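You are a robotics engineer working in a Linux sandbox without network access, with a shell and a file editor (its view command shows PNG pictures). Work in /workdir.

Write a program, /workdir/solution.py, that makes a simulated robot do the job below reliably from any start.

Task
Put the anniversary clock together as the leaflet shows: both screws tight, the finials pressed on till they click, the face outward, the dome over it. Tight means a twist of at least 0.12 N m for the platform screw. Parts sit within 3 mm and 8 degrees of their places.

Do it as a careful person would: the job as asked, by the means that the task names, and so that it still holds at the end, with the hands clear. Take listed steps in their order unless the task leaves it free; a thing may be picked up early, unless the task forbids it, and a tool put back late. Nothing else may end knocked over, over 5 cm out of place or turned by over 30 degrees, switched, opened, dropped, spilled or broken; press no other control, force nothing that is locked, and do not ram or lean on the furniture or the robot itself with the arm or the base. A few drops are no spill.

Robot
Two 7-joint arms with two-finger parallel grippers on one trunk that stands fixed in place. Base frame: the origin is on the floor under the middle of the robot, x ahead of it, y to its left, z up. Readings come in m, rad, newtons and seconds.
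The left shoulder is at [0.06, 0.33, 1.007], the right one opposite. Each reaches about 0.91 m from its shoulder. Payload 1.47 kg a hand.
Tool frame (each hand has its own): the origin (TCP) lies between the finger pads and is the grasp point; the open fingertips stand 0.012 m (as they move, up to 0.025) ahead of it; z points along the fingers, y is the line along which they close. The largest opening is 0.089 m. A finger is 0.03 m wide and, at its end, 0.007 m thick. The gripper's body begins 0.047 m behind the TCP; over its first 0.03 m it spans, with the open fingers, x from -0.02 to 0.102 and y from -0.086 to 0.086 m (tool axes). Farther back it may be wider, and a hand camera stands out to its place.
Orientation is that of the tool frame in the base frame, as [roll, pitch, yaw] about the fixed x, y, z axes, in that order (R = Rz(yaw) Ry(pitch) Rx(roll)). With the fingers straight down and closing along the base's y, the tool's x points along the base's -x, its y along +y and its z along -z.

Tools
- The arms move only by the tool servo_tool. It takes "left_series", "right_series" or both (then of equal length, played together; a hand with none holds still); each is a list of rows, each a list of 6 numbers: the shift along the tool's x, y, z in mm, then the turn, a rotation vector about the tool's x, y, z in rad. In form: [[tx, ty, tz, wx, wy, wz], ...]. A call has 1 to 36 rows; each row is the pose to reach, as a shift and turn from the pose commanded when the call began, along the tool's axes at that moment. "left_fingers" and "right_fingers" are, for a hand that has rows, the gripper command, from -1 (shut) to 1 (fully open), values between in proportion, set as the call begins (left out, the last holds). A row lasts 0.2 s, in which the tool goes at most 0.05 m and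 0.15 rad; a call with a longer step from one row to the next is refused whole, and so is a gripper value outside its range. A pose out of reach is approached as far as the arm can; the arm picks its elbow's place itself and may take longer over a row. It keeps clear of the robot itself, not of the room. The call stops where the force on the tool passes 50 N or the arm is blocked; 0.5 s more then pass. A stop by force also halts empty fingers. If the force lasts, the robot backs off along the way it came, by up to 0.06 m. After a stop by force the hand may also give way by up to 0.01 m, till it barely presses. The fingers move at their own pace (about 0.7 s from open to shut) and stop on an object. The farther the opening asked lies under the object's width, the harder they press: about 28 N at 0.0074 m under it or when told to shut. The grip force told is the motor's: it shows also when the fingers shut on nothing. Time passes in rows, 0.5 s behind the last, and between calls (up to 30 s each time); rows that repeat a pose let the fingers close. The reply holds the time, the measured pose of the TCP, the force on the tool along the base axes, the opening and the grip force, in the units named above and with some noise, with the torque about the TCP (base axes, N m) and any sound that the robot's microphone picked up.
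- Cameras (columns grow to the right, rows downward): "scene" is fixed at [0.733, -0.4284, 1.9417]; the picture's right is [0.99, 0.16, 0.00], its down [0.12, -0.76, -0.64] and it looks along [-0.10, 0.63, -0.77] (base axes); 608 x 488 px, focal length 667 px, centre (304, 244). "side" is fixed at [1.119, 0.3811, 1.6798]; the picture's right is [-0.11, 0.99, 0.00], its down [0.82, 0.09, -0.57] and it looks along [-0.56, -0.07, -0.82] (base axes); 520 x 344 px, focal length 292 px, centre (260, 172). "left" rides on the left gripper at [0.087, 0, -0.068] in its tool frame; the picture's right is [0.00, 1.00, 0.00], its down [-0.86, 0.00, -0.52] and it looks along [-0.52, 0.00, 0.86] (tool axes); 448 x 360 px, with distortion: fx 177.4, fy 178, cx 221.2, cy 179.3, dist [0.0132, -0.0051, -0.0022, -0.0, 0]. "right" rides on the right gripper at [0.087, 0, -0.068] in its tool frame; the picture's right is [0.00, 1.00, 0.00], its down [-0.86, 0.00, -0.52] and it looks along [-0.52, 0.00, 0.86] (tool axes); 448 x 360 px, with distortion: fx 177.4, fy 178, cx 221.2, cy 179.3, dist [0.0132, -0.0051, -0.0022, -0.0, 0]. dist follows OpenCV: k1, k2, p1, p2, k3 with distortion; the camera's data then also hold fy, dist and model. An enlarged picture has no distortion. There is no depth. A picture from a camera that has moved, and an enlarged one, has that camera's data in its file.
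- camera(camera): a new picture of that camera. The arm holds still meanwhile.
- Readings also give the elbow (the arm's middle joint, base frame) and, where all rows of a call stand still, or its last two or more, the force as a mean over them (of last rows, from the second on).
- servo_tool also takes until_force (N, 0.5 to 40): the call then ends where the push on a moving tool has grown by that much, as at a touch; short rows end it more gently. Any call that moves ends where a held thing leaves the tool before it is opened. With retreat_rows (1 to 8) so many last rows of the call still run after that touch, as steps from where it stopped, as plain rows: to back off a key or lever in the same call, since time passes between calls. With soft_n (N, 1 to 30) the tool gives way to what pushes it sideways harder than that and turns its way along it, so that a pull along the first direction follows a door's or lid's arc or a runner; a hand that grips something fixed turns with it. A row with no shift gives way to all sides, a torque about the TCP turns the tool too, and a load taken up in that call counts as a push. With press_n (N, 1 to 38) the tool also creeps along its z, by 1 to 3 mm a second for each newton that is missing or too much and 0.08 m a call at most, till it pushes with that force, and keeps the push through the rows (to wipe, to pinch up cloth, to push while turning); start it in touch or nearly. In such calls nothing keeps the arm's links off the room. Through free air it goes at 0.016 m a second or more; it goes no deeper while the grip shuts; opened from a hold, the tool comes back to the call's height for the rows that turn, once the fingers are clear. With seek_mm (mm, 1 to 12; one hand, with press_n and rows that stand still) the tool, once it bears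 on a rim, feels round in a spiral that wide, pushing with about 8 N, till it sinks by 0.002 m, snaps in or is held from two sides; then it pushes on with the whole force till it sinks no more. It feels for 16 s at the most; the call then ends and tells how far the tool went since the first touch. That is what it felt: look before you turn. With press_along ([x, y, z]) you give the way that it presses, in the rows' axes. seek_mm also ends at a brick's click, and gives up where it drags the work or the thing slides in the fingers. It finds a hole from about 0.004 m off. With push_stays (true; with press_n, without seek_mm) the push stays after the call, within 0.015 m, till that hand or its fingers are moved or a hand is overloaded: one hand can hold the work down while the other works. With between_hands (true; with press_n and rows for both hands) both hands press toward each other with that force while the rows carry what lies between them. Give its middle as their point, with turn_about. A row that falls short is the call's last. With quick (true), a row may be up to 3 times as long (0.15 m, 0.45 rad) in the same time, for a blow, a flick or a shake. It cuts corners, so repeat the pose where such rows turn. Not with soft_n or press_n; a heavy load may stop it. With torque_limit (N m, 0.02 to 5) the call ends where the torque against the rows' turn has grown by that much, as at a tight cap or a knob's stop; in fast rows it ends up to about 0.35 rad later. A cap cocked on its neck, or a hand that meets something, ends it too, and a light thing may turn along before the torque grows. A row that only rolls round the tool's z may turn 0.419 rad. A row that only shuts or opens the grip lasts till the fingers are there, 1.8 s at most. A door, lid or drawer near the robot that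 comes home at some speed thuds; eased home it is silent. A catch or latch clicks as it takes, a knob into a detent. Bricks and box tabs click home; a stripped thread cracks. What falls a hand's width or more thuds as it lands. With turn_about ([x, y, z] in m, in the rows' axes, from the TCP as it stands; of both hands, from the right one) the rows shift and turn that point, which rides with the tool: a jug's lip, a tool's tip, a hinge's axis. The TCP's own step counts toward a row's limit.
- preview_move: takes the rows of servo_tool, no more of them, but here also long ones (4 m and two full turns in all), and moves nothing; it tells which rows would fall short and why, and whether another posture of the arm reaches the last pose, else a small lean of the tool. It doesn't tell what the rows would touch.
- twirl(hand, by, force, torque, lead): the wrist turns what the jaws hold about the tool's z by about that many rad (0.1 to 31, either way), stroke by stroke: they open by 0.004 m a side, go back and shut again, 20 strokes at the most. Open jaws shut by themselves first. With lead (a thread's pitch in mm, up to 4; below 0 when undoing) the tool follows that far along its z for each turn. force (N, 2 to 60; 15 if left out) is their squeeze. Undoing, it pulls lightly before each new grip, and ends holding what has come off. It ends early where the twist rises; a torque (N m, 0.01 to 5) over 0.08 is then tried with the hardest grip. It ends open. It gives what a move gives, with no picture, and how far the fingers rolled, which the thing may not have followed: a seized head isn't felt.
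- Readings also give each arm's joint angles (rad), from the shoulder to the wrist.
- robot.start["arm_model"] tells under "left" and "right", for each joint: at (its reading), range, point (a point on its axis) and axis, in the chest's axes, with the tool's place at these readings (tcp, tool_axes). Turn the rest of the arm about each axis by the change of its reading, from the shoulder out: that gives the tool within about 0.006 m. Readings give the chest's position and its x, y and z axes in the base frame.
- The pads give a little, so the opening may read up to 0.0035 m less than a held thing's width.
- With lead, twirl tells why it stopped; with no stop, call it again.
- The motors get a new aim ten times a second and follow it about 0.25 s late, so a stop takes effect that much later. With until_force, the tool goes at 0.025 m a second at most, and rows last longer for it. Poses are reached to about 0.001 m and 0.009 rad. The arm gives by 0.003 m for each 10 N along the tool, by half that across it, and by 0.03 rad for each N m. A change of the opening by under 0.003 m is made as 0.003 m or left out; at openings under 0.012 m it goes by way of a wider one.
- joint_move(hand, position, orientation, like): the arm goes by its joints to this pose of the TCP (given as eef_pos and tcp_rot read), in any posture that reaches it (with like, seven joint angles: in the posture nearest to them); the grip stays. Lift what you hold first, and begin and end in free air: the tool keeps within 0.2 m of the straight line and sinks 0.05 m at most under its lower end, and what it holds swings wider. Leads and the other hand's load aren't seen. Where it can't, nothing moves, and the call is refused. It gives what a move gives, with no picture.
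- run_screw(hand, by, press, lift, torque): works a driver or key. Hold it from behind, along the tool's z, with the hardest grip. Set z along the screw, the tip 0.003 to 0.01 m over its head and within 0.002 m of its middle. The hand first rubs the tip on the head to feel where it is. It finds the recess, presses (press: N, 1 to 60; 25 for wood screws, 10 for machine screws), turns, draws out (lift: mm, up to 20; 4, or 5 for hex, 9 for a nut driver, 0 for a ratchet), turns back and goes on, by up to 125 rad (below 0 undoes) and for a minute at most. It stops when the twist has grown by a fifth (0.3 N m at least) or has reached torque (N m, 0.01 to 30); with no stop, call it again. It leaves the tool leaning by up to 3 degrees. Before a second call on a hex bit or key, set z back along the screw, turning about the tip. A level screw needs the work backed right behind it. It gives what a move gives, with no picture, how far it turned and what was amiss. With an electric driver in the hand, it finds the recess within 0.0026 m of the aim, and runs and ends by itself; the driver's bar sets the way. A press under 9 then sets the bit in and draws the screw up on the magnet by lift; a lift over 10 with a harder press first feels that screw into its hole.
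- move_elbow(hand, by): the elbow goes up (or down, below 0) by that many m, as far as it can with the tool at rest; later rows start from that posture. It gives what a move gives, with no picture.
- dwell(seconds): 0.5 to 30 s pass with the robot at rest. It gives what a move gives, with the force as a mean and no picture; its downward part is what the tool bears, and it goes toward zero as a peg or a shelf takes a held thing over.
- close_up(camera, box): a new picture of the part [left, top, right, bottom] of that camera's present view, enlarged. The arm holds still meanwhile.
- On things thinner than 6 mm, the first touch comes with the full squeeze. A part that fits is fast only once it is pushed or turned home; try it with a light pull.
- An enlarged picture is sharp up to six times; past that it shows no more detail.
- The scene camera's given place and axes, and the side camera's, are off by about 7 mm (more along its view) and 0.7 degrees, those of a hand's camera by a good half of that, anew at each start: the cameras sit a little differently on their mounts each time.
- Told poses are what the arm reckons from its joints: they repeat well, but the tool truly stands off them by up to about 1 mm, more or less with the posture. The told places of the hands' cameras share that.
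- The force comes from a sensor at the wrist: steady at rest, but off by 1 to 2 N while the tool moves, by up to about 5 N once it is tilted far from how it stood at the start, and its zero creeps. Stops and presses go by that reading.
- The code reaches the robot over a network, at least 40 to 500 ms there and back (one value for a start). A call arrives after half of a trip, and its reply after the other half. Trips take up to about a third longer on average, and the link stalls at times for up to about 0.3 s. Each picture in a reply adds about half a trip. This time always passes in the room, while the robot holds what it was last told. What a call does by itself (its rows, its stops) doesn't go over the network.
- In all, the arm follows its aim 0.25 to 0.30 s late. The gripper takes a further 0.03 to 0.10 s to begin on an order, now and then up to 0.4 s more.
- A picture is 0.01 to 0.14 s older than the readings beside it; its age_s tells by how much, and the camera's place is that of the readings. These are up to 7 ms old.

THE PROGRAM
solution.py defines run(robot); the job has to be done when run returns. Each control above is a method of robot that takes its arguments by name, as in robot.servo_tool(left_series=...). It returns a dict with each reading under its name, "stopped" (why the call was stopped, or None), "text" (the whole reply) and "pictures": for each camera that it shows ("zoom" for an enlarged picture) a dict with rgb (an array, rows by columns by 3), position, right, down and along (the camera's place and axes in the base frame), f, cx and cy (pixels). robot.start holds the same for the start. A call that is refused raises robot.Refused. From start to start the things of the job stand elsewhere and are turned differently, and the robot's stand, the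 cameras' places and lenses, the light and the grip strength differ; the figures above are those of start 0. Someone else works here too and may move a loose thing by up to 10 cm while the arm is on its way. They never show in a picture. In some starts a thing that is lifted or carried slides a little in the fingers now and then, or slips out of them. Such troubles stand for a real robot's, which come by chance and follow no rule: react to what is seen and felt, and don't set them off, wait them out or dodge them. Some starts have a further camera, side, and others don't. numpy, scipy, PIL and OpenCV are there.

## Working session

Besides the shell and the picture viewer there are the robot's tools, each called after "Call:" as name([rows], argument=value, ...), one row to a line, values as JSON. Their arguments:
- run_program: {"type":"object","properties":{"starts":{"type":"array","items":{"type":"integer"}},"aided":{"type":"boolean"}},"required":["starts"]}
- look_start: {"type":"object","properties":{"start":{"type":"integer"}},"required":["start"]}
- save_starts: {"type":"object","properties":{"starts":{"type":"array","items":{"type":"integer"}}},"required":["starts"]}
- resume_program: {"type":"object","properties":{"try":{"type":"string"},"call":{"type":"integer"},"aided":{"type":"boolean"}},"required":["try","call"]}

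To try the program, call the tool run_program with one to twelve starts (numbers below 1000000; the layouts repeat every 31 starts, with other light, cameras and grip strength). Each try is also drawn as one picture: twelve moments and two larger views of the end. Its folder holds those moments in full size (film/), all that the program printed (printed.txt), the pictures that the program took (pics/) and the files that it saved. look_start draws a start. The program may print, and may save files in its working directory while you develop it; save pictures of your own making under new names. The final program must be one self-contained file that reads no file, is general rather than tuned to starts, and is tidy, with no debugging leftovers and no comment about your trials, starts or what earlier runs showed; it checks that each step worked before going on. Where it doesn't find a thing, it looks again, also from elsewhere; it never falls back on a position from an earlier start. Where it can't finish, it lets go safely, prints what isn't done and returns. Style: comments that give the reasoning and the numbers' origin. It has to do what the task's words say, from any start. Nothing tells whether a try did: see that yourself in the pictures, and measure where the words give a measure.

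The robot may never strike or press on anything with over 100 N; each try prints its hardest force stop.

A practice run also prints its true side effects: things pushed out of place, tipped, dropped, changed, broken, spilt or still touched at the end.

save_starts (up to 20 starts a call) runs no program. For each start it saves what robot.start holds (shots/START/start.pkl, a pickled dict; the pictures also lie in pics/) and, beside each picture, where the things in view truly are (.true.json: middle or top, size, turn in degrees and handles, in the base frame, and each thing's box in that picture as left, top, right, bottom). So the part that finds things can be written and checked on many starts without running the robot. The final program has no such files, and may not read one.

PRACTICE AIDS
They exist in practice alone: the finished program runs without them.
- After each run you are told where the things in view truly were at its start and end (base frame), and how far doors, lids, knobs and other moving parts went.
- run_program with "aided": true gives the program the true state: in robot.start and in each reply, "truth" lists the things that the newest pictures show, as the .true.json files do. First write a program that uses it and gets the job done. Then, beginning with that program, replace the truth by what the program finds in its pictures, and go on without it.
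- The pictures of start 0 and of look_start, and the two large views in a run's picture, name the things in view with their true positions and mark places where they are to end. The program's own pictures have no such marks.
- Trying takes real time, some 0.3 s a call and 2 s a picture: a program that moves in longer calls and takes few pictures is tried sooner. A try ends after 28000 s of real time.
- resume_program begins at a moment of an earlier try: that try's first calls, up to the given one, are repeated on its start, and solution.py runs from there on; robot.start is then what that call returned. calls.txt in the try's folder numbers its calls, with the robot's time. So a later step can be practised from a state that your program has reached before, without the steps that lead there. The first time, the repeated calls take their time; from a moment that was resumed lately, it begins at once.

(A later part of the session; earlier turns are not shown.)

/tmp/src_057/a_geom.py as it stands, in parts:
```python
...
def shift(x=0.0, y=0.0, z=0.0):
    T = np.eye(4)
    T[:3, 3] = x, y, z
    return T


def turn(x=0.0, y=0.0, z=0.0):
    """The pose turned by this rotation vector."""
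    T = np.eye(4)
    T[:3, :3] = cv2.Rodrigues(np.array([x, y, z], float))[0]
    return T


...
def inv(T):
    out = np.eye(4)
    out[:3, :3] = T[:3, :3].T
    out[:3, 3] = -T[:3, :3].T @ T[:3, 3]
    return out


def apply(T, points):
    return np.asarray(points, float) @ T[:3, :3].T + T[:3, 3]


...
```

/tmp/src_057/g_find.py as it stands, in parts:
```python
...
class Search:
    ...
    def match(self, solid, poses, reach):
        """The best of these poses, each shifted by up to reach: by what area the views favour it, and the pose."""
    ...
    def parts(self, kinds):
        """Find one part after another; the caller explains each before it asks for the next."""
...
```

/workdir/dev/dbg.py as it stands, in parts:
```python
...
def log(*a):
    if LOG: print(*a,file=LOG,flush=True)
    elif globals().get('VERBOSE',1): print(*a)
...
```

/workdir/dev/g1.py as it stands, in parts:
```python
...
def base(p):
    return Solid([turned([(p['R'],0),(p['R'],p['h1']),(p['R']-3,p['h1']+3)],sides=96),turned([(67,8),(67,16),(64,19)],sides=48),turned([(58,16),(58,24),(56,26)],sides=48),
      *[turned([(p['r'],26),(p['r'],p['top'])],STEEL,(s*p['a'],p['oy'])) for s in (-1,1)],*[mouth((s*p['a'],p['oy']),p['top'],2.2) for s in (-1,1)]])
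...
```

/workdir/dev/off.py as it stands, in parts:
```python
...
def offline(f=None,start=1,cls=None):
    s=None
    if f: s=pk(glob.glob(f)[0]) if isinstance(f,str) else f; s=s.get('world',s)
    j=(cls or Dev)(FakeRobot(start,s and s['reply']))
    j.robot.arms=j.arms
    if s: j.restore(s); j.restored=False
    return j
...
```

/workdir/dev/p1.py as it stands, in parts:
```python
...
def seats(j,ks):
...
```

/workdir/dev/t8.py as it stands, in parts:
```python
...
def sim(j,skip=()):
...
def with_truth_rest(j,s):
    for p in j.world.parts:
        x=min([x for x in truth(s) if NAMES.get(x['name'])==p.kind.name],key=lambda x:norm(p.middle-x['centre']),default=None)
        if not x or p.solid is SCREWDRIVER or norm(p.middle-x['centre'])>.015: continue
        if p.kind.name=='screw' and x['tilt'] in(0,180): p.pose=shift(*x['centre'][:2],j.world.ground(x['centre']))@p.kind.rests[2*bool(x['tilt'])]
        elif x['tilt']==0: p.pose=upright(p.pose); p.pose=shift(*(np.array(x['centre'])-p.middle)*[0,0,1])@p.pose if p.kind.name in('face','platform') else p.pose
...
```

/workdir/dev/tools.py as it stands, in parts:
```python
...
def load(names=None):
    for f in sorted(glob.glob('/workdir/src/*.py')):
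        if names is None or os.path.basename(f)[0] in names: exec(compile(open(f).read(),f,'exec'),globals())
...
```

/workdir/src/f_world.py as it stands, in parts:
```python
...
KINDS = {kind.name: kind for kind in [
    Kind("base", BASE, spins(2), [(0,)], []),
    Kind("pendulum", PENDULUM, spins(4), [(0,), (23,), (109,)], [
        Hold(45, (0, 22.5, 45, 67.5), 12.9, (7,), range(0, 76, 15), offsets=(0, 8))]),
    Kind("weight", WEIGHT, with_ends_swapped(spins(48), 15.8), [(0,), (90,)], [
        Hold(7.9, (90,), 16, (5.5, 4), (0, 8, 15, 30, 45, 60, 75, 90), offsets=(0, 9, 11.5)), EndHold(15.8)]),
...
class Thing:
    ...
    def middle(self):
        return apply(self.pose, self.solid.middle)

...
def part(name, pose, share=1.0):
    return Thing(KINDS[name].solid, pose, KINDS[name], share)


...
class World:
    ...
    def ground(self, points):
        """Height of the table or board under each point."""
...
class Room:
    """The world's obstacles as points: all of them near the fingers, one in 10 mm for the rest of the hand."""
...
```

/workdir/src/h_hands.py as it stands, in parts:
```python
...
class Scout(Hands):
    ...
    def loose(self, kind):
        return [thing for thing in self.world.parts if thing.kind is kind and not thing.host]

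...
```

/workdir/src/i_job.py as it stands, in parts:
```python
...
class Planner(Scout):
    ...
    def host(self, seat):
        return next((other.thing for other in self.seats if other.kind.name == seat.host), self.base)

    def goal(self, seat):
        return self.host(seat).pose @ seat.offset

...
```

```bash
cd /workdir; export OMP_NUM_THREADS=1 OPENBLAS_NUM_THREADS=1; cat > dev/t13.py <<'E'
# offline: fallen parts.  t13.py kind rest n seed
__name__='x'
exec(open('/workdir/dev/t8.py').read())
import io,contextlib
STATES=[0,1,2,5,6,8,9,11,12,13,15,16]
def scene(kind,rest,seed):
    rng=np.random.default_rng(seed); s=STATES[seed%len(STATES)]
    j=offline('/workdir/dev/states/%d.pkl'%s,s,P); with_truth_rest(j,s); K=KINDS[kind]
    if kind=='screwdriver': stop=10
    else: stop=[i for i,q in enumerate(j.seats) if q.kind is K][-1]
    for q in j.seats[:stop]:
        L=j.loose(q.kind); th=L[0] if L else part(q.kind.name,np.eye(4))
        if not L: j.world.parts.append(th)
        th.pose=j.goal(q); th.host=j.host(q); q.thing=th; q.snug=True; q.tight=kind!='screwdriver'
    j.seats=j.seats[:stop+(kind!='screwdriver')]
    L=j.loose(K); th=L[0] if L else part(kind,j.world.boards[0].pose)
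    if not L: j.world.parts.append(th)
    if kind=='screwdriver': j.cradle=inv(j.world.boards[1].pose)@th.pose
    a,b=th.middle,j.base.middle; tree=cKDTree(Room(j.world,[th]).fine[:,:2]); rim=ConvexHull(j.world.top).equations
    while 1:
        p=a+(b-a)*rng.uniform(0,.9)+rng.normal(0,.04,3); p[2]=j.world.ground(p)
        T=shift(*p)@turn(z=rng.uniform(0,7))@K.rests[rest]; pts=apply(T,K.solid.cloud)
        if tree.query(pts[:,:2])[0].min()>.002 and np.ptp(j.world.ground(pts))==0 and (pts[:,:2]@rim[:,:2].T+rim[:,2]).max()<-.005: break
    th.pose=T; return j,s,th
if 'NOMAIN' not in globals():
  kind=sys.argv[1]
  for rest in map(int,sys.argv[2].split(',')):
    for seed in range(int(sys.argv[4]) if len(sys.argv)>4 else 0,int(sys.argv[3])):
        j,s,th=scene(kind,rest,seed); t0=time.time(); print(kind,rest,seed,'s%d'%s,(th.middle[:2]*1000).round(),end=':'); sim(j); print('  %.0fs'%(time.time()-t0),flush=True)
E
(timeout 500 python dev/t13.py pendulum 1,2 8 > /tmp/o1 2>&1 &  timeout 500 python dev/t13.py platform 0,1,2 5 > /tmp/o2 2>&1; wait); cut -c1-250 /tmp/o1 /tmp/o2
```

```text
pendulum 1 0 s0 [426. 512.]:  0s
pendulum 1 1 s1 [689. 148.]:  0s
pendulum 1 2 s2 [732. 198.]:  0s
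pendulum 1 3 s5 [725. 165.]:  0s
pendulum 1 4 s6 [714. 184.]:  1s
pendulum 1 5 s8 [644. 206.]:  1s
pendulum 1 6 s9 [644. 198.]:  1s
pendulum 1 7 s11 [702. 132.]:  1s
pendulum 2 0 s0 [426. 512.]: pendul l9.4(t109>109 h1 [530. 570.])ROUGH pendul l9.4(t109>109 h1 [520. 582.])ROUGH pendul l9.3(t109>109 h1 [530. 570.])ROUGH pendul l9.4(t109>109 h1 [520. 582.])ROUGH pendul l9.3(t109>109 h1 [530. 570.])ROUGH LOOP fit th
pendulum 2 1 s1 [689. 148.]: pendul l10.4(t109>109 h1 [604. 202.])ROUGH pend l3.5  12s
pendulum 2 2 s2 [732. 198.]: pendul l10.0(t109>109 h1 [653. -17.])ROUGH pendul l9.7(t109>109 h1 [661.  -4.])ROUGH  23s
pendulum 2 3 s5 [725. 165.]:  2s
pendulum 2 4 s6 [714. 184.]: pendul l9.8(t109>109 h1 [653. 189.])ROUGH pendul r6.5(t109>0 h0 [616. -30.])  12s
pendulum 2 5 s8 [644. 206.]: pendul l10.4(t109>109 h1 [649. -47.])ROUGH pend r3.1  13s
pendulum 2 6 s9 [739.  55.]: pend l3.6  3s
pendulum 2 7 s11 [702. 132.]: pendul l9.7(t109>109 h1 [732. 178.])ROUGH pend l3.9  14s
platform 0 0 s0 [494. 500.]:  1s
platform 0 1 s1 [674. 147.]:  0s
platform 0 2 s2 [709. 308.]: platfo l6.3(t0>0 h0 [731.  17.])  2s
platform 0 3 s5 [880. 472.]: plat l3.1  1s
platform 0 4 s6 [680. 200.]:  0s
platform 1 0 s0 [423. 582.]: platfo l8.7(t90>90 h1 [398. 885.])ROUGH platfo l8.7(t90>90 h1 [395. 886.])ROUGH platfo l8.6(t90>90 h1 [398. 885.])ROUGH platfo l8.7(t90>90 h1 [395. 886.])ROUGH platfo l8.6(t90>90 h1 [398. 885.])ROUGH LOOP fit the platform
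platform 1 1 s1 [674. 147.]: platfo l9.6(t90>90 h1 [608. 185.])ROUGH platfo l9.6(t90>90 h1 [605. 187.])ROUGH platfo l9.5(t90>90 h1 [608. 185.])ROUGH platfo l9.6(t90>90 h1 [605. 187.])ROUGH platfo l9.5(t90>90 h1 [608. 185.])ROUGH LOOP fit the platform
platform 1 2 s2 [649. 246.]: platfo l11.5(t90>90 h1 [730.  10.])ROUGH platfo l9.8(t90>90 h1 [703. -10.])ROUGH platfo r9.5(t90>90 h1 [716.   3.])ROUGH platfo r9.6(t90>90 h1 [713.   1.])ROUGH platfo r9.5(t90>90 h1 [716.   3.])ROUGH LOOP fit the platfor
platform 1 3 s5 [880. 472.]: **fit the platform (1 to go): no hand can take the platform as it lay**[880. 472. 754.] t90  10s
platform 1 4 s6 [680. 200.]: platfo l9.5(t90>90 h1 [620. 188.])ROUGH platfo l9.6(t90>90 h1 [621. 191.])ROUGH platfo l9.6(t90>90 h1 [620. 188.])ROUGH platfo l9.6(t90>90 h1 [621. 191.])ROUGH platfo l9.6(t90>90 h1 [620. 188.])ROUGH LOOP fit the platform
platform 2 0 s0 [423. 582.]: platfo l10.1(t150>150 h1 [397. 881.])ROUGH platfo l9.6(t150>150 h1 [394. 883.])ROUGH platfo l9.6(t150>150 h1 [397. 881.])ROUGH platfo l9.6(t150>150 h1 [394. 883.])ROUGH platfo l9.6(t150>150 h1 [397. 881.])ROUGH LOOP fit t
platform 2 1 s1 [674. 147.]: platfo l10.2(t150>150 h1 [605. 183.])ROUGH platfo l10.6(t150>150 h1 [607. 180.])ROUGH platfo l10.5(t150>150 h1 [605. 183.])ROUGH platfo l10.6(t150>150 h1 [607. 180.])ROUGH platfo l10.5(t150>150 h1 [605. 183.])ROUGH LOOP f
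platform 2 2 s2 [697. 213.]: platfo l10.3(t150>150 h1 [733.  19.])ROUGH platfo l10.6(t150>150 h1 [770. 140.])ROUGH platfo l10.5(t150>150 h1 [733.  19.])ROUGH platfo l10.6(t150>150 h1 [770. 140.])ROUGH platfo l10.5(t150>150 h1 [733.  19.])ROUGH LOOP f
platform 2 3 s5 [880. 472.]: **fit the platform (1 to go): no hand can take the platform as it lay**[880. 472. 746.] t150  9s
platform 2 4 s6 [680. 200.]: platfo l10.2(t150>150 h1 [617. 189.])ROUGH platfo l10.6(t150>150 h1 [617. 192.])ROUGH platfo l10.5(t150>150 h1 [617. 189.])ROUGH platfo l10.6(t150>150 h1 [617. 192.])ROUGH platfo l10.5(t150>150 h1 [617. 189.])ROUGH LOOP f
```

```bash
cd /workdir; export OMP_NUM_THREADS=1 OPENBLAS_NUM_THREADS=1; cat > /tmp/p.py <<'E'
import pickle,re,numpy as np,glob
np.set_printoptions(suppress=True,precision=0)
for r in '044_start5 045_start12 046_start12 049_start3 054_start3 054_start6 055_start2 057_start1 057_start12 057_start2 057_start3'.split():
    L=open('/workdir/runs/%s/log.txt'%r).read().split('\n')
    try: Q=pickle.load(open('/workdir/runs/%s/q.pkl'%r,'rb'))
    except Exception: Q=[]
    n=0
    for i,l in enumerate(L):
        m=re.match(r' *#(\d+)',l)
        if m: n=int(m.group(1))
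        if ' grip ' in l: g=n
        if 'TROUBLE' in l and 'slipped' in l:
            kind=l.split()[2]; print(r,kind,'grip#',g,'slip#',n,[x.strip()[:150] for x in L[i-1:i] if 'jm' in x or 'stopped' in x][0][-110:])
            print('    path',*[(np.array(q[5][0])*1000) for q in Q if g<=q[0]<=n])
            k=next((k for k in range(i,len(L)) if ' survey ' in L[k]),None)
            if k:
                o=[]
                for x in L[k+1:]:
                    if not x.startswith('      '): break
                    if kind in x: o.append(x.strip().replace(kind,''))
                print('    found',*o)
E
python /tmp/p.py
```

```text
044_start5 pillar grip# 131 slip# 132 stopped stopped in row 5 (left hand): the held thing left the tool; the commanded pose is now the measured one
    path [648. 432. 821.] [649. 432. 861.]
    found  [647. 492. 781.] t0  [649. 431. 781.] t0
044_start5 pillar grip# 263 slip# 264 stopped stopped in row 5 (left hand): the held thing left the tool; the commanded pose is now the measured one
    path [649. 432. 821.] [649. 432. 861.]
    found  [649. 432. 781.] t1
045_start12 finial grip# 278 slip# 281 s 0.61 108.6 [ 0.5  0.5 -0.   1.8 -0.   0.8  1.1] stopped (right hand): the held thing left the tool; the comm
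    path [ 665. -250.  776.] [ 665. -250.  816.] [ 625. -255.  827.] [ 593. -135.  827.]
    found  [ 740. -300.  753.] t89  [ 704. -152.  754.] t91
046_start12 finial grip# 278 slip# 281 s 0.68 120.5 [0.5 0.5 0.  1.8 0.  0.8 1.1] stopped (right hand): the held thing left the tool; the commanded p
    path [ 665. -250.  775.] [ 665. -250.  815.] [ 625. -256.  827.] [ 597. -146.  828.]
    found  [ 740. -300.  754.] t89  [ 676. -155.  754.] t91
049_start3 pillar grip# 595 slip# 597  0.15 77.2 [0.6 0.6 0.  1.2 0.  1.3 0.4] stopped (left hand): the held thing left the tool; the commanded pose
    path [660. 421. 821.] [659. 422. 861.] [638.  63. 921.]
    found  [685. -11. 749.] t91
049_start3 platform grip# 1102 slip# 1103 stopped stopped in row 5 (left hand): the held thing left the tool; the commanded pose is now the measured one
    path [742. 133. 766.] [741. 133. 807.]
    found  [769. 131. 744.] t149
054_start3 weight grip# 171 slip# 174  0.05 36.1 [ 0.5  0.6 -0.   1.4 -0.   1.1  0.5] stopped (left hand): the held thing left the tool; the command
    path [648. 521. 778.] [648. 521. 818.] [648. 522. 878.] [643.  87. 877.]
    found  [721.  74. 749.] t90  [628. 452. 756.] t91  [621. 345. 756.] t4
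054_start3 weight grip# 329 slip# 331  0.15 19.0 [ 0.2  0.6  0.   1.8  0.   0.5 -0. ] stopped (left hand): the held thing left the tool; the command
    path [727.  75. 769.] [726.  76. 809.] [695. 160. 802.]
    found  [583. 175. 749.] t90  [621. 345. 756.] t2
054_start6 finial grip# 960 slip# 961 topped stopped in row 5 (right hand): the held thing left the tool; the commanded pose is now the measured one
    path [596. -26. 768.] [596. -27. 808.]
    found  [588. -69. 745.] t91  [ 682. -268.  753.] t90
055_start2 screw grip# 153 slip# 158 s 2.11 205.6 [ 0.6  0.7  0.   1.5 -0.   0.9  0. ] stopped (right hand): the held thing left the tool; the comm
    path [ 560.  -29. 1000.] [ 549.   22. 1000.] [ 549.  103. 1000.] [ 442.  448. 1207.] [ 442.  448. 1207.] [560. -29. 999.]
    found driver [ 625. -127.  761.] t84  [ 688. -109.  752.] t46
057_start1 pillar grip# 341 slip# 343  0.02 5.9 [ 0.4  0.5  0.   1.4  0.   1.2 -0.1] stopped (left hand): the held thing left the tool; the commande
    path [659. 480. 820.] [659. 480. 860.] [618.  76. 933.]
    found  [550. 212. 747.] t90
057_start1 pillar grip# 686 slip# 688  0.57 2.9 [-0.2  0.7  0.   1.6 -0.   0.9  1.1] stopped (left hand): the held thing left the tool; the commande
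    path [664. 436. 771.] [664. 436. 810.] [666. 438. 804.]
    found  [680. 443. 756.] t90
057_start12 platform grip# 502 slip# 505  1.15 239.7 [ 0.1  0.5  0.3  1.7  0.5  0.7 -1.3] stopped (left hand): the held thing left the tool; the comman
    path [816. 458. 777.] [818. 450. 816.] [818. 450. 845.] [777. 277. 853.]
    found  [790. 355. 753.] t151
057_start2 pendulum grip# 157 slip# 160  0.86 159.5 [ 0.2  0.2  0.1  1.9  0.2  0.8 -0.8] stopped (left hand): the held thing left the tool; the comman
    path [794. 244. 803.] [794. 244. 843.] [794. 244. 944.] [745. 200. 948.]
    found  [765. 298. 761.] t111
057_start2 pendulum grip# 422 slip# 423 stopped stopped in row 5 (left hand): the held thing left the tool; the commanded pose is now the measured one
    path [634.   5. 772.] [634.   6. 812.]
057_start3 weight grip# 353 slip# 354 stopped stopped in row 6 (left hand): the held thing left the tool; the commanded pose is now the measured one
    path [617. 450. 776.] [616. 450. 815.]
    found  [628. 453. 756.] t1  [621. 345. 756.] t3
```

```bash
cd /workdir; export OMP_NUM_THREADS=1 OPENBLAS_NUM_THREADS=1; cat > /tmp/r1.sh <<'E'
python dev/t13.py pillar 1 12; python dev/t13.py weight 0,1 10;  python dev/t13.py screw 1,2 8; python dev/t13.py screwdriver 0 6
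E
cat > /tmp/r2.sh <<'E'
python dev/t13.py movement 1,2,3,4 5; python dev/t13.py finial 1 8;  python dev/t13.py face 0,1 6
E
(timeout 560 bash /tmp/r1.sh > /tmp/o1 2>&1 &  timeout 560 bash /tmp/r2.sh > /tmp/o2 2>&1; wait); cut -c1-200 /tmp/o1 /tmp/o2
```

```text
pillar 1 0 s0 [460. 490.]: pillar l5.4(t90>90 h0 [510. 589.]) pillar l5.0(t90>90 h0 [530. 573.]) pillar l5.1(t90>90 h0 [534. 557.]) pillar l5.0(t90>90 h0 [530. 573.]) pillar l5.1(t90>90 h0 [534. 557.]
pillar 1 1 s1 [644. 145.]: pillar l5.2(t90>90 h0 [725. 172.]) pillar l5.2(t90>90 h0 [725. 189.]) pillar l5.1(t90>90 h0 [725. 172.]) pillar l5.2(t90>90 h0 [725. 189.]) pillar l5.1(t90>90 h0 [725. 172.]
pillar 1 2 s2 [642. 384.]: pillar l5.4(t90>90 h0 [674. 474.]) pillar l5.4(t90>90 h0 [666. 395.]) pillar l5.3(t90>90 h0 [674. 474.]) pillar l5.4(t90>90 h0 [666. 395.]) pillar l5.3(t90>90 h0 [674. 474.]
pillar 1 3 s5 [711. 453.]: pillar l5.4(t90>90 h0 [647. 366.]) pillar l5.4(t90>90 h0 [643. 383.]) pillar l5.4(t90>90 h0 [647. 366.]) pillar l5.4(t90>90 h0 [643. 383.]) pillar l5.4(t90>90 h0 [647. 366.]
pillar 1 4 s6 [673. 194.]: pillar l6.3(t90>90 h0 [646. 183.]) pillar l6.2(t90>90 h0 [667. 361.]) pillar l6.3(t90>90 h0 [663. 377.]) pillar l6.2(t90>90 h0 [667. 361.]) pillar l6.3(t90>90 h0 [663. 377.]
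pillar 1 5 s8 [594. 201.]: pillar l5.9(t90>90 h0 [664. 370.]) pillar l5.4(t90>90 h0 [664. 353.]) pillar l5.4(t90>90 h0 [664. 370.]) pillar l5.4(t90>90 h0 [664. 353.]) pillar l5.4(t90>90 h0 [664. 370.]
pillar 1 6 s9 [725. 183.]: pillar l5.6(t90>90 h0 [668. 361.]) pillar l5.4(t90>90 h0 [663. 378.]) pillar l5.4(t90>90 h0 [668. 361.]) pillar l5.4(t90>90 h0 [663. 378.]) pillar l5.4(t90>90 h0 [668. 361.]
pillar 1 7 s11 [621. 210.]: pillar l5.2(t90>90 h0 [752. 161.]) pillar l5.3(t90>90 h0 [752. 178.]) pillar l5.2(t90>90 h0 [752. 161.]) pillar l5.3(t90>90 h0 [752. 178.]) pillar l5.2(t90>90 h0 [752. 161.
pillar 1 8 s12 [657. 380.]: pillar l5.4(t90>90 h0 [667. 382.]) pillar l5.4(t90>90 h0 [663. 398.]) pillar l5.4(t90>90 h0 [667. 382.]) pillar l5.4(t90>90 h0 [663. 398.]) pillar l5.4(t90>90 h0 [667. 382.
pillar 1 9 s13 [260. 594.]: pillar l5.4(t90>90 h0 [559. 603.]) pillar l5.0(t90>90 h0 [634. 525.]) pillar l5.0(t90>90 h0 [587. 589.]) pillar l5.0(t90>90 h0 [627. 518.]) pillar l5.0(t90>90 h0 [559. 603.
pillar 1 10 s15 [680. 477.]: pillar l5.4(t90>90 h0 [656. 391.]) pillar l5.4(t90>90 h0 [641. 310.]) pillar l5.4(t90>90 h0 [637. 294.]) pillar l5.4(t90>90 h0 [641. 310.]) pillar l5.4(t90>90 h0 [637. 294
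pillar 1 11 s16 [716. 430.]: pillar l6.6(t90>90 h0 [667. 382.]) pillar l5.4(t90>90 h0 [662. 399.]) pillar l5.4(t90>90 h0 [667. 382.]) pillar l5.4(t90>90 h0 [662. 399.]) pillar l5.4(t90>90 h0 [667. 382
weight 0 0 s0 [388. 477.]:  4s
weight 0 1 s1 [658. 227.]:  5s
weight 0 2 s2 [587. 320.]:  6s
weight 0 3 s5 [523. 246.]:  6s
weight 0 4 s6 [689. 206.]:  5s
weight 0 5 s8 [586. 169.]:  7s
weight 0 6 s9 [707. 196.]:  5s
weight 0 7 s11 [628. 152.]:  7s
weight 0 8 s12 [598. 224.]:  5s
weight 0 9 s13 [381. 540.]:  3s
weight 1 0 s0 [388. 477.]:  5s
weight 1 1 s1 [658. 227.]:  7s
weight 1 2 s2 [587. 320.]:  7s
weight 1 3 s5 [523. 246.]:  5s
weight 1 4 s6 [689. 206.]: weight l5.4(t90>90 h0 [637. 203.]) weig r3.0  10s
weight 1 5 s8 [586. 169.]: weight l7.0(t90>90 h0 [585. -30.])  11s
weight 1 6 s9 [707. 196.]: weig l3.7  6s
weight 1 7 s11 [628. 152.]: weig l4.7  7s
weight 1 8 s12 [598. 224.]:  5s
weight 1 9 s13 [381. 540.]: weight l5.4(t90>90 h0 [510. 583.]) weight l5.4(t90>90 h0 [567. 541.]) weight l5.4(t90>90 h0 [582. 495.]) weight l5.4(t90>90 h0 [581. 499.]) weight l5.4(t90>90 h0 [590. 459.
screw 1 0 s0 [481. 274.]: screw l6.6(t46>0 h0 [622. 405.])  6s
screw 1 1 s1 [624. -96.]: dome l3.0(t0>0 h0 [643. 601.]) scre r4.2 meet [ 680. -120.  880.] [-0.   0.7  0.7] -0.8 meet [ 680. -120.  880.] [-0.   0.7  0.7] -0.8  10s
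screw 1 2 s2 [648. -70.]: screw r6.7(t46>0 h0 [603.   2.]) meet [ 680. -120.  880.] [-0.   0.7  0.7] -0.8 meet [ 680. -120.  880.] [-0.   0.7  0.7] -0.8  6s
screw 1 3 s5 [ 531. -118.]:  6s
screw 1 4 s6 [647. -31.]: screw l7.0(t46>0 h0 [646. 209.]) dome r3.1(t0>0 h0 [ 614. -449.]) meet [ 680. -120.  880.] [-0.   0.7  0.7] -0.8 meet [ 680. -120.  880.] [-0.   0.7  0.7] -0.8  18s
screw 1 5 s8 [568. -33.]:
  ROUTE left held screwdriver ['tighten', 'drive', 'carry', 'travel']
    [ 590. -115.  821.] z [-0.02 -0.84 -0.54] tw 1.2 q [ 0.21  0.81  0.39  1.61  1.19  0.66 -2.12] 20 20 20 20 20 20 20 20 20 20 20 20 20 20 20
    [646. 135. 971.] z [-0.12  0.41 -0.91] tw 0.8 q None 20x 20x 20x 20x 20x 20x 20x 20x 20x 20x 20x 20x 20x 20x 20x

  ROUTE left held screwdriver ['tighten', 'drive', 'carry', 'travel']
    [ 442.  448. 1207.] z [ 0.  0. -1.] tw -0.0 q [-0.3  -0.16 -0.    1.51 -0.    1.79 -0.  ] 20 20 20 20 20 20 20x 20x 20x 20x 20x 20x 20x 20x 20x
    [646. 135. 971.] z [-0.12  0.41 -0.91] tw 0.8 q None 20x 20x 20x 20x 20x 20x 20x 20x 20x 20x 20x 20x 20x 20x 20x
 **tighten the screws: no free way for the hand**  6s
screw 1 6 s9 [ 635. -179.]:  5s
screw 1 7 s11 [680.  -4.]: dome l2.8(t0>0 h0 [758. 590.]) screw l6.3(t46>0 h0 [642. 356.]) meet [ 680. -120.  880.] [-0.   0.7  0.7] -0.8 meet [ 680. -120.  880.] [-0.   0.7  0.7] -0.8  9s
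screw 2 0 s0 [481. 274.]: meet [620. 280. 880.] [-0.4  0.8  0.5] 0.3 FLIP screw l4.6(t180>0 h0 [622. 405.])  5s
screw 2 1 s1 [624. -96.]: meet [680. 200. 880.] [-0.   1.   0.2] 0.5 FLIP screw l4.7(t180>0 h0 [666. 189.]) dome l3.0(t0>0 h0 [643. 601.]) meet [ 680. -120.  880.] [-0.   0.7  0.7] -0.8 meet [ 680. -1
screw 2 2 s2 [648. -70.]: screwd l3.2(t84>83 h0 [815.  10.]) meet [680. -40. 880.] [-0.   0.8  0.5] -0.2 FLIP screw l4.6(t180>0 h0 [626. 373.]) **tighten the screws: no hand can take the screwdriver a
screw 2 3 s5 [ 531. -118.]: meet [ 680. -120. 1000.] [-0.3 -0.7  0.7] 0.4 FLIP screw r4.6(t180>0 h0 [564. -37.])  7s
screw 2 4 s6 [647. -31.]: meet [ 680. -120. 1000.] [-0.   1.   0.2] 0.4 FLIP screw l5.2(t180>0 h0 [646. 209.]) dome r3.1(t0>0 h0 [ 614. -449.]) meet [ 680. -120.  880.] [-0.   0.7  0.7] -0.8 meet [ 68
screw 2 5 s8 [568. -33.]: meet [680. -40. 999.] [-0.   1.   0.2] 0.3 FLIP screw l4.6(t180>0 h0 [635. 359.])
  ROUTE left held screwdriver ['tighten', 'drive', 'carry', 'travel']
    [ 590. -115.  821.] z [-0.02 -0.84 -0.54] tw 1.2 q [ 0.21  0.81  0.39  1.61  1.19  0.66 -2.12] 20 20 20 20 20 20 20 20 20 20 20 20 20 20 20
    [646. 135. 971.] z [-0.12  0.41 -0.91] tw 0.8 q None 20x 20x 20x 20x 20x 20x 20x 20x 20x 20x 20x 20x 20x 20x 20x

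  ROUTE left held screwdriver ['tighten', 'drive', 'carry', 'travel']
    [ 442.  448. 1207.] z [ 0.  0. -1.] tw -0.0 q [-0.3  -0.16 -0.    1.51 -0.    1.79 -0.  ] 20 20 20 20 20 20 20x 20x 20x 20x 20x 20x 20x 20x 20x
    [646. 135. 971.] z [-0.12  0.41 -0.91] tw 0.8 q None 20x 20x 20x 20x 20x 20x 20x 20x 20x 20x 20x 20x 20x 20x 20x
 **tighten the screws: no free way for the hand**  8s
screw 2 6 s9 [ 635. -179.]: meet [ 680. -120.  940.] [-0.   1.   0.2] 0.2 FLIP screw l4.7(t180>0 h0 [677. 209.])  6s
screw 2 7 s11 [680.  -4.]: meet [680. 200. 880.] [-0.  -0.9  0.4] 0.0 FLIP screw r5.7(t180>0 h0 [564. -34.]) dome l2.8(t0>0 h0 [758. 590.]) meet [ 680. -120.  880.] [-0.   0.7  0.7] -0.8 meet [ 680. -
screwdriver 0 0 s0 [498. 262.]: meet [740. 200. 880.] [-0.2  0.5  0.8] -0.4 drv l3.1 meet [740. 200. 880.] [-0.2  0.5  0.8] -0.4 screwd l1.5(t83>82 h0 [647. 209.])  3s
screwdriver 0 1 s1 [564. -50.]: **tighten the screws: no hand can take the screwdriver as it lay** screwd l2.6(t83>84 h0 [ 589. -208.])  45s
screwdriver 0 2 s2 [602. -13.]: meet [ 680. -120.  880.] [-0.   0.7  0.7] -0.8 drv l2.4 meet [ 680. -120.  880.] [-0.   0.7  0.7] -0.8 screwd r1.9(t83>84 h0 [ 609. -172.])  2s
screwdriver 0 3 s5 [560. -67.]: meet [ 680. -120.  940.] [-0.   0.6  0.8] -0.6 drv l3.3 meet [ 680. -120.  940.] [-0.   0.6  0.8] -0.6 screwd r1.3(t83>81 h-0 [ 589. -207.])  9s
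screwdriver 0 4 s6 [545. -38.]: meet [ 680. -120.  940.] [-0.   0.7  0.7] -0.5 drv l3.1 meet [ 680. -120.  940.] [-0.   0.7  0.7] -0.5 screwd r1.6(t83>83 h0 [ 589. -208.])  3s
screwdriver 0 5 s8 [571. -41.]: meet [680. -40. 879.] [-0.   0.7  0.7] -0.7 drv l2.1 meet [680. -40. 879.] [-0.   0.7  0.7] -0.7 screwd r1.5(t83>82 h-0 [ 588. -207.])  6s
movement 1 0 s0 [575. 354.]: moveme l5.6(t90>90 h0 [642. 467.]) moveme l5.5(t90>90 h0 [517. 575.]) moveme l5.5(t90>90 h0 [402. 877.]) moveme l5.5(t90>90 h0 [410. 869.]) move l3.5  5s
movement 1 1 s1 [ 613. -276.]: dome l3.0(t0>0 h0 [643. 601.])  6s
movement 1 2 s2 [607.  27.]:
  ROUTE left held None ['bring', 'take', 'examine', 'travel']
    [ 481.  416. 1078.] z [ 0. -0. -1.] tw 0.0 q [-0.2  -0.17 -0.    1.91  0.    1.4  -0.01] 20 20 20 20 20 20 20 20 20 20 20 20 20x 20x 20x
    [563.  63. 835.] z [ 0.46  0.25 -0.85] tw 0.8 q [ 0.92  0.41 -0.34  2.04 -0.7   0.57 -0.31] 15 10 17 20 20 20 20 20 20 20 20 20 20 20 20

  ROUTE left held None ['bring', 'take', 'examine', 'travel']
    [ 442.  448. 1207.] z [ 0.  0. -1.] tw -0.0 q [-0.3  -0.16 -0.    1.51  0.    1.79 -0.  ] 20 20 20 20 20 20 20x 20x 20x 20x 20x 20x 20x 20x 20x
    [563.  63. 835.] z [ 0.46  0.25 -0.85] tw 0.8 q [ 0.92  0.41 -0.34  2.04 -0.7   0.57 -0.31] 15 10 17 20 20 20 20 20 20 20 20 20 20 20 20
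 **fit the movement (1 to go): no free way for the hand**[607.  27. 755.] t90  4s
movement 1 3 s5 [ 692. -291.]: dome l3.2(t0>0 h0 [610. 607.]) moveme r6.5(t90>90 h0 [603. -48.]) moveme l5.8(t90>90 h0 [761. 180.]) moveme l5.9(t90>90 h0 [761. 191.]) move l4.0  9s
movement 1 4 s6 [775.  20.]: **fit the movement (1 to go): no hand can take the movement as it lay**[775.  20. 754.] t90  9s
movement 2 0 s0 [575. 354.]:
  ROUTE left held None ['bring', 'take', 'examine', 'travel']
    [ 469.  564. 1068.] z [ 0.22 -0.19 -0.96] tw -0.2 q [-0.62 -0.1  -0.03  1.9   0.3   1.29  0.11] 20 20 20 20 20 20 20 20 20 20 20 20 20x 20x 20x
    [538. 295. 837.] z [ 0.52  0.02 -0.85] tw -1.8 q [ 0.86  0.14 -0.73  2.64  0.11 -0.14  1.69] 20 20 20x 20x 20x 20x 20x 20x 20x 20x 20x 20x 20x 20x 20x

  ROUTE left held None ['bring', 'take', 'pick', 'travel']
    [538. 295. 837.] z [ 0.52  0.02 -0.85] tw -1.8 q [ 0.86  0.14 -0.73  2.64  0.11 -0.14  1.69] 20 20 20x 20x 20x 20x 20x 20x 20x 20x 20x 20x 20x 20x 20x
    [563. 367. 825.] z [ 0.22 -0.14 -0.97] tw 0.8 q [-0.28  0.23  0.17  2.28  0.3   0.46 -0.96] 20 20 20 20 20 20 20 20 20 20 20 20 20 20 20
 moveme l8.1(t90>90 h0 [641. 470.]) moveme l6.3(t90>0 h0 [422. 885.])  13s
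movement 2 1 s1 [ 644. -119.]: dome l3.0(t0>0 h0 [643. 601.])  7s
movement 2 2 s2 [607.  27.]: moveme l8.2(t90>90 h0 [694.  -5.]) moveme l5.8(t90>0 h0 [630. 371.])  8s
movement 2 3 s5 [ 692. -291.]: moveme r6.0(t90>0 h0 [582. -40.])  2s
movement 2 4 s6 [775.  20.]:  1s
movement 3 0 s0 [575. 354.]:
  ROUTE left held None ['bring', 'take', 'examine', 'travel']
    [ 469.  564. 1068.] z [ 0.22 -0.19 -0.96] tw -0.2 q [-0.62 -0.1  -0.03  1.9   0.3   1.29  0.11] 20 20 20 20 20 20 20 20 20 20 20 20 20x 20x 20x
    [538. 295. 837.] z [ 0.52  0.02 -0.85] tw -1.8 q [ 0.86  0.14 -0.73  2.64  0.11 -0.14  1.69] 20 20 20x 20x 20x 20x 20x 20x 20x 20x 20x 20x 20x 20x 20x

  ROUTE left held None ['bring', 'take', 'pick', 'travel']
    [538. 295. 837.] z [ 0.52  0.02 -0.85] tw -1.8 q [ 0.86  0.14 -0.73  2.64  0.11 -0.14  1.69] 20 20 20x 20x 20x 20x 20x 20x 20x 20x 20x 20x 20x 20x 20x
    [559. 361. 825.] z [ 0.22 -0.14 -0.97] tw 0.7 q [-0.27  0.21  0.17  2.3   0.3   0.45 -0.95] 20 20 20 20 20 20 20 20 20 20 20 20 20 20 20
 moveme l10.6(t90>90 h0 [643. 463.]) moveme l6.6(t90>0 h0 [416. 889.])  13s
movement 3 1 s1 [ 644. -119.]: dome l3.0(t0>0 h0 [643. 601.]) moveme r2.8(t90>0 h0 [ 696. -169.])  7s
movement 3 2 s2 [607.  27.]: moveme l11.2(t90>90 h0 [690. -11.]) moveme l5.4(t90>0 h0 [671.   5.])  7s
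movement 3 3 s5 [ 692. -291.]: moveme r6.0(t90>0 h0 [587. -35.])  2s
movement 3 4 s6 [775.  20.]: moveme r3.1(t90>0 h0 [619. -29.])  2s
movement 4 0 s0 [575. 354.]: moveme l10.0(t101>101 h1 [641. 465.])ROUGH dome l1.7(t5>0 h0 [393. 908.]) moveme l7.0(t101>0 h0 [729. 332.])  25s
movement 4 1 s1 [ 648. -238.]: moveme l5.2(t101>0 h0 [584. 176.])  3s
movement 4 2 s2 [607.  27.]:
  ROUTE left held None ['bring', 'take', 'examine', 'travel']
    [ 481.  416. 1078.] z [ 0. -0. -1.] tw 0.0 q [-0.2  -0.17 -0.    1.91  0.    1.4  -0.01] 20 20 20 20 20 20 20 20 20 20 20 20 20x 20x 20x
    [563.  63. 835.] z [ 0.46  0.25 -0.85] tw 0.8 q [ 0.92  0.41 -0.34  2.04 -0.7   0.57 -0.31] 15 10 17 20 20 20 20 20 20 20 20 20 20 20 20

  ROUTE left held None ['bring', 'take', 'examine', 'travel']
    [ 442.  448. 1207.] z [ 0.  0. -1.] tw -0.0 q [-0.3  -0.16 -0.    1.51  0.    1.79 -0.  ] 20 20 20 20 20 20 20x 20x 20x 20x 20x 20x 20x 20x 20x
    [563.  63. 835.] z [ 0.46  0.25 -0.85] tw 0.8 q [ 0.92  0.41 -0.34  2.04 -0.7   0.57 -0.31] 15 10 17 20 20 20 20 20 20 20 20 20 20 20 20
 **fit the movement (1 to go): no free way for the hand**[607.  27. 754.] t101  4s
movement 4 3 s5 [ 692. -291.]: moveme r7.6(t101>0 h0 [581. -35.])  12s
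movement 4 4 s6 [775.  20.]: **fit the movement (1 to go): no hand can take the movement as it lay**[775.  20. 754.] t101  9s
finial 1 0 s0 [558. 340.]: finial l5.1(t90>90 h0 [690. 314.]) finial l5.0(t90>90 h0 [644. 430.]) finial l5.0(t90>90 h0 [690. 314.]) finial l5.0(t90>90 h0 [644. 430.]) finial l5.0(t90>90 h0 [690. 314.]
finial 1 1 s1 [658. -31.]: dome r1.6(t0>0 h0 [ 734. -249.]) finial l7.7(t90>90 h0 [681. 202.])  17s
finial 1 2 s2 [ 629. -236.]:  2s
finial 1 3 s5 [ 526. -187.]:  2s
finial 1 4 s6 [ 658. -146.]: dome r2.5(t0>0 h0 [ 884. -309.])  9s
finial 1 5 s8 [577.   1.]:  3s
finial 1 6 s9 [ 697. -216.]: dome r2.1(t0>0 h0 [ 754. -429.])  8s
finial 1 7 s11 [ 721. -266.]: fini r3.3  2s
face 0 0 s0 [424. 546.]: face l4.7  2s
face 0 1 s1 [725. 197.]: face l5.3(t90>90 h0 [764. 170.]) face l5.0(t90>90 h0 [764. 185.]) face l5.0(t90>90 h0 [764. 170.]) face l5.0(t90>90 h0 [764. 185.]) face l5.0(t90>90 h0 [764. 170.]) LOOP fit t
face 0 2 s2 [711.  89.]: face l9.0(t90>90 h0 [715. 373.]) face l5.1(t90>90 h0 [712. 387.]) face l5.1(t90>90 h0 [715. 373.]) face l5.1(t90>90 h0 [712. 387.]) face l5.1(t90>90 h0 [715. 373.]) LOOP fit t
face 0 3 s5 [633. 225.]: face l5.2(t90>90 h0 [768. 188.]) face l5.2(t90>90 h0 [768. 203.]) face l5.2(t90>90 h0 [768. 188.]) face l5.2(t90>90 h0 [768. 203.]) face l5.2(t90>90 h0 [768. 188.]) LOOP fit t
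face 0 4 s6 [731. 173.]: face l6.3(t90>90 h0 [676. 368.]) face l5.4(t90>90 h0 [672. 382.]) face l5.4(t90>90 h0 [676. 368.]) face l5.4(t90>90 h0 [672. 382.]) face l5.4(t90>90 h0 [676. 368.]) LOOP fit t
face 0 5 s8 [701. 210.]: face l5.2(t90>90 h0 [674. 368.]) face l5.1(t90>90 h0 [671. 383.]) face l5.0(t90>90 h0 [674. 368.]) face l5.1(t90>90 h0 [671. 383.]) face l5.0(t90>90 h0 [674. 368.]) LOOP fit t
face 1 0 s0 [424. 546.]: face l5.0  2s
face 1 1 s1 [725. 197.]: face l7.6(t90>90 h0 [764. 170.]) face l7.4(t90>90 h0 [764. 185.]) face l7.3(t90>90 h0 [764. 170.]) face l7.4(t90>90 h0 [764. 185.]) face l7.3(t90>90 h0 [764. 170.]) LOOP fit t
face 1 2 s2 [711.  89.]: face l11.4(t90>90 h0 [715. 373.]) face l7.5(t90>90 h0 [712. 387.]) face l5.1  12s
face 1 3 s5 [633. 225.]: face l4.5  2s
face 1 4 s6 [731. 173.]: face l8.6(t90>90 h0 [676. 368.]) face l7.8(t90>90 h0 [672. 382.]) face l4.9  10s
face 1 5 s8 [701. 210.]: face l7.5(t90>90 h0 [674. 368.]) face l7.5(t90>90 h0 [671. 383.]) face l4.9  12s
```

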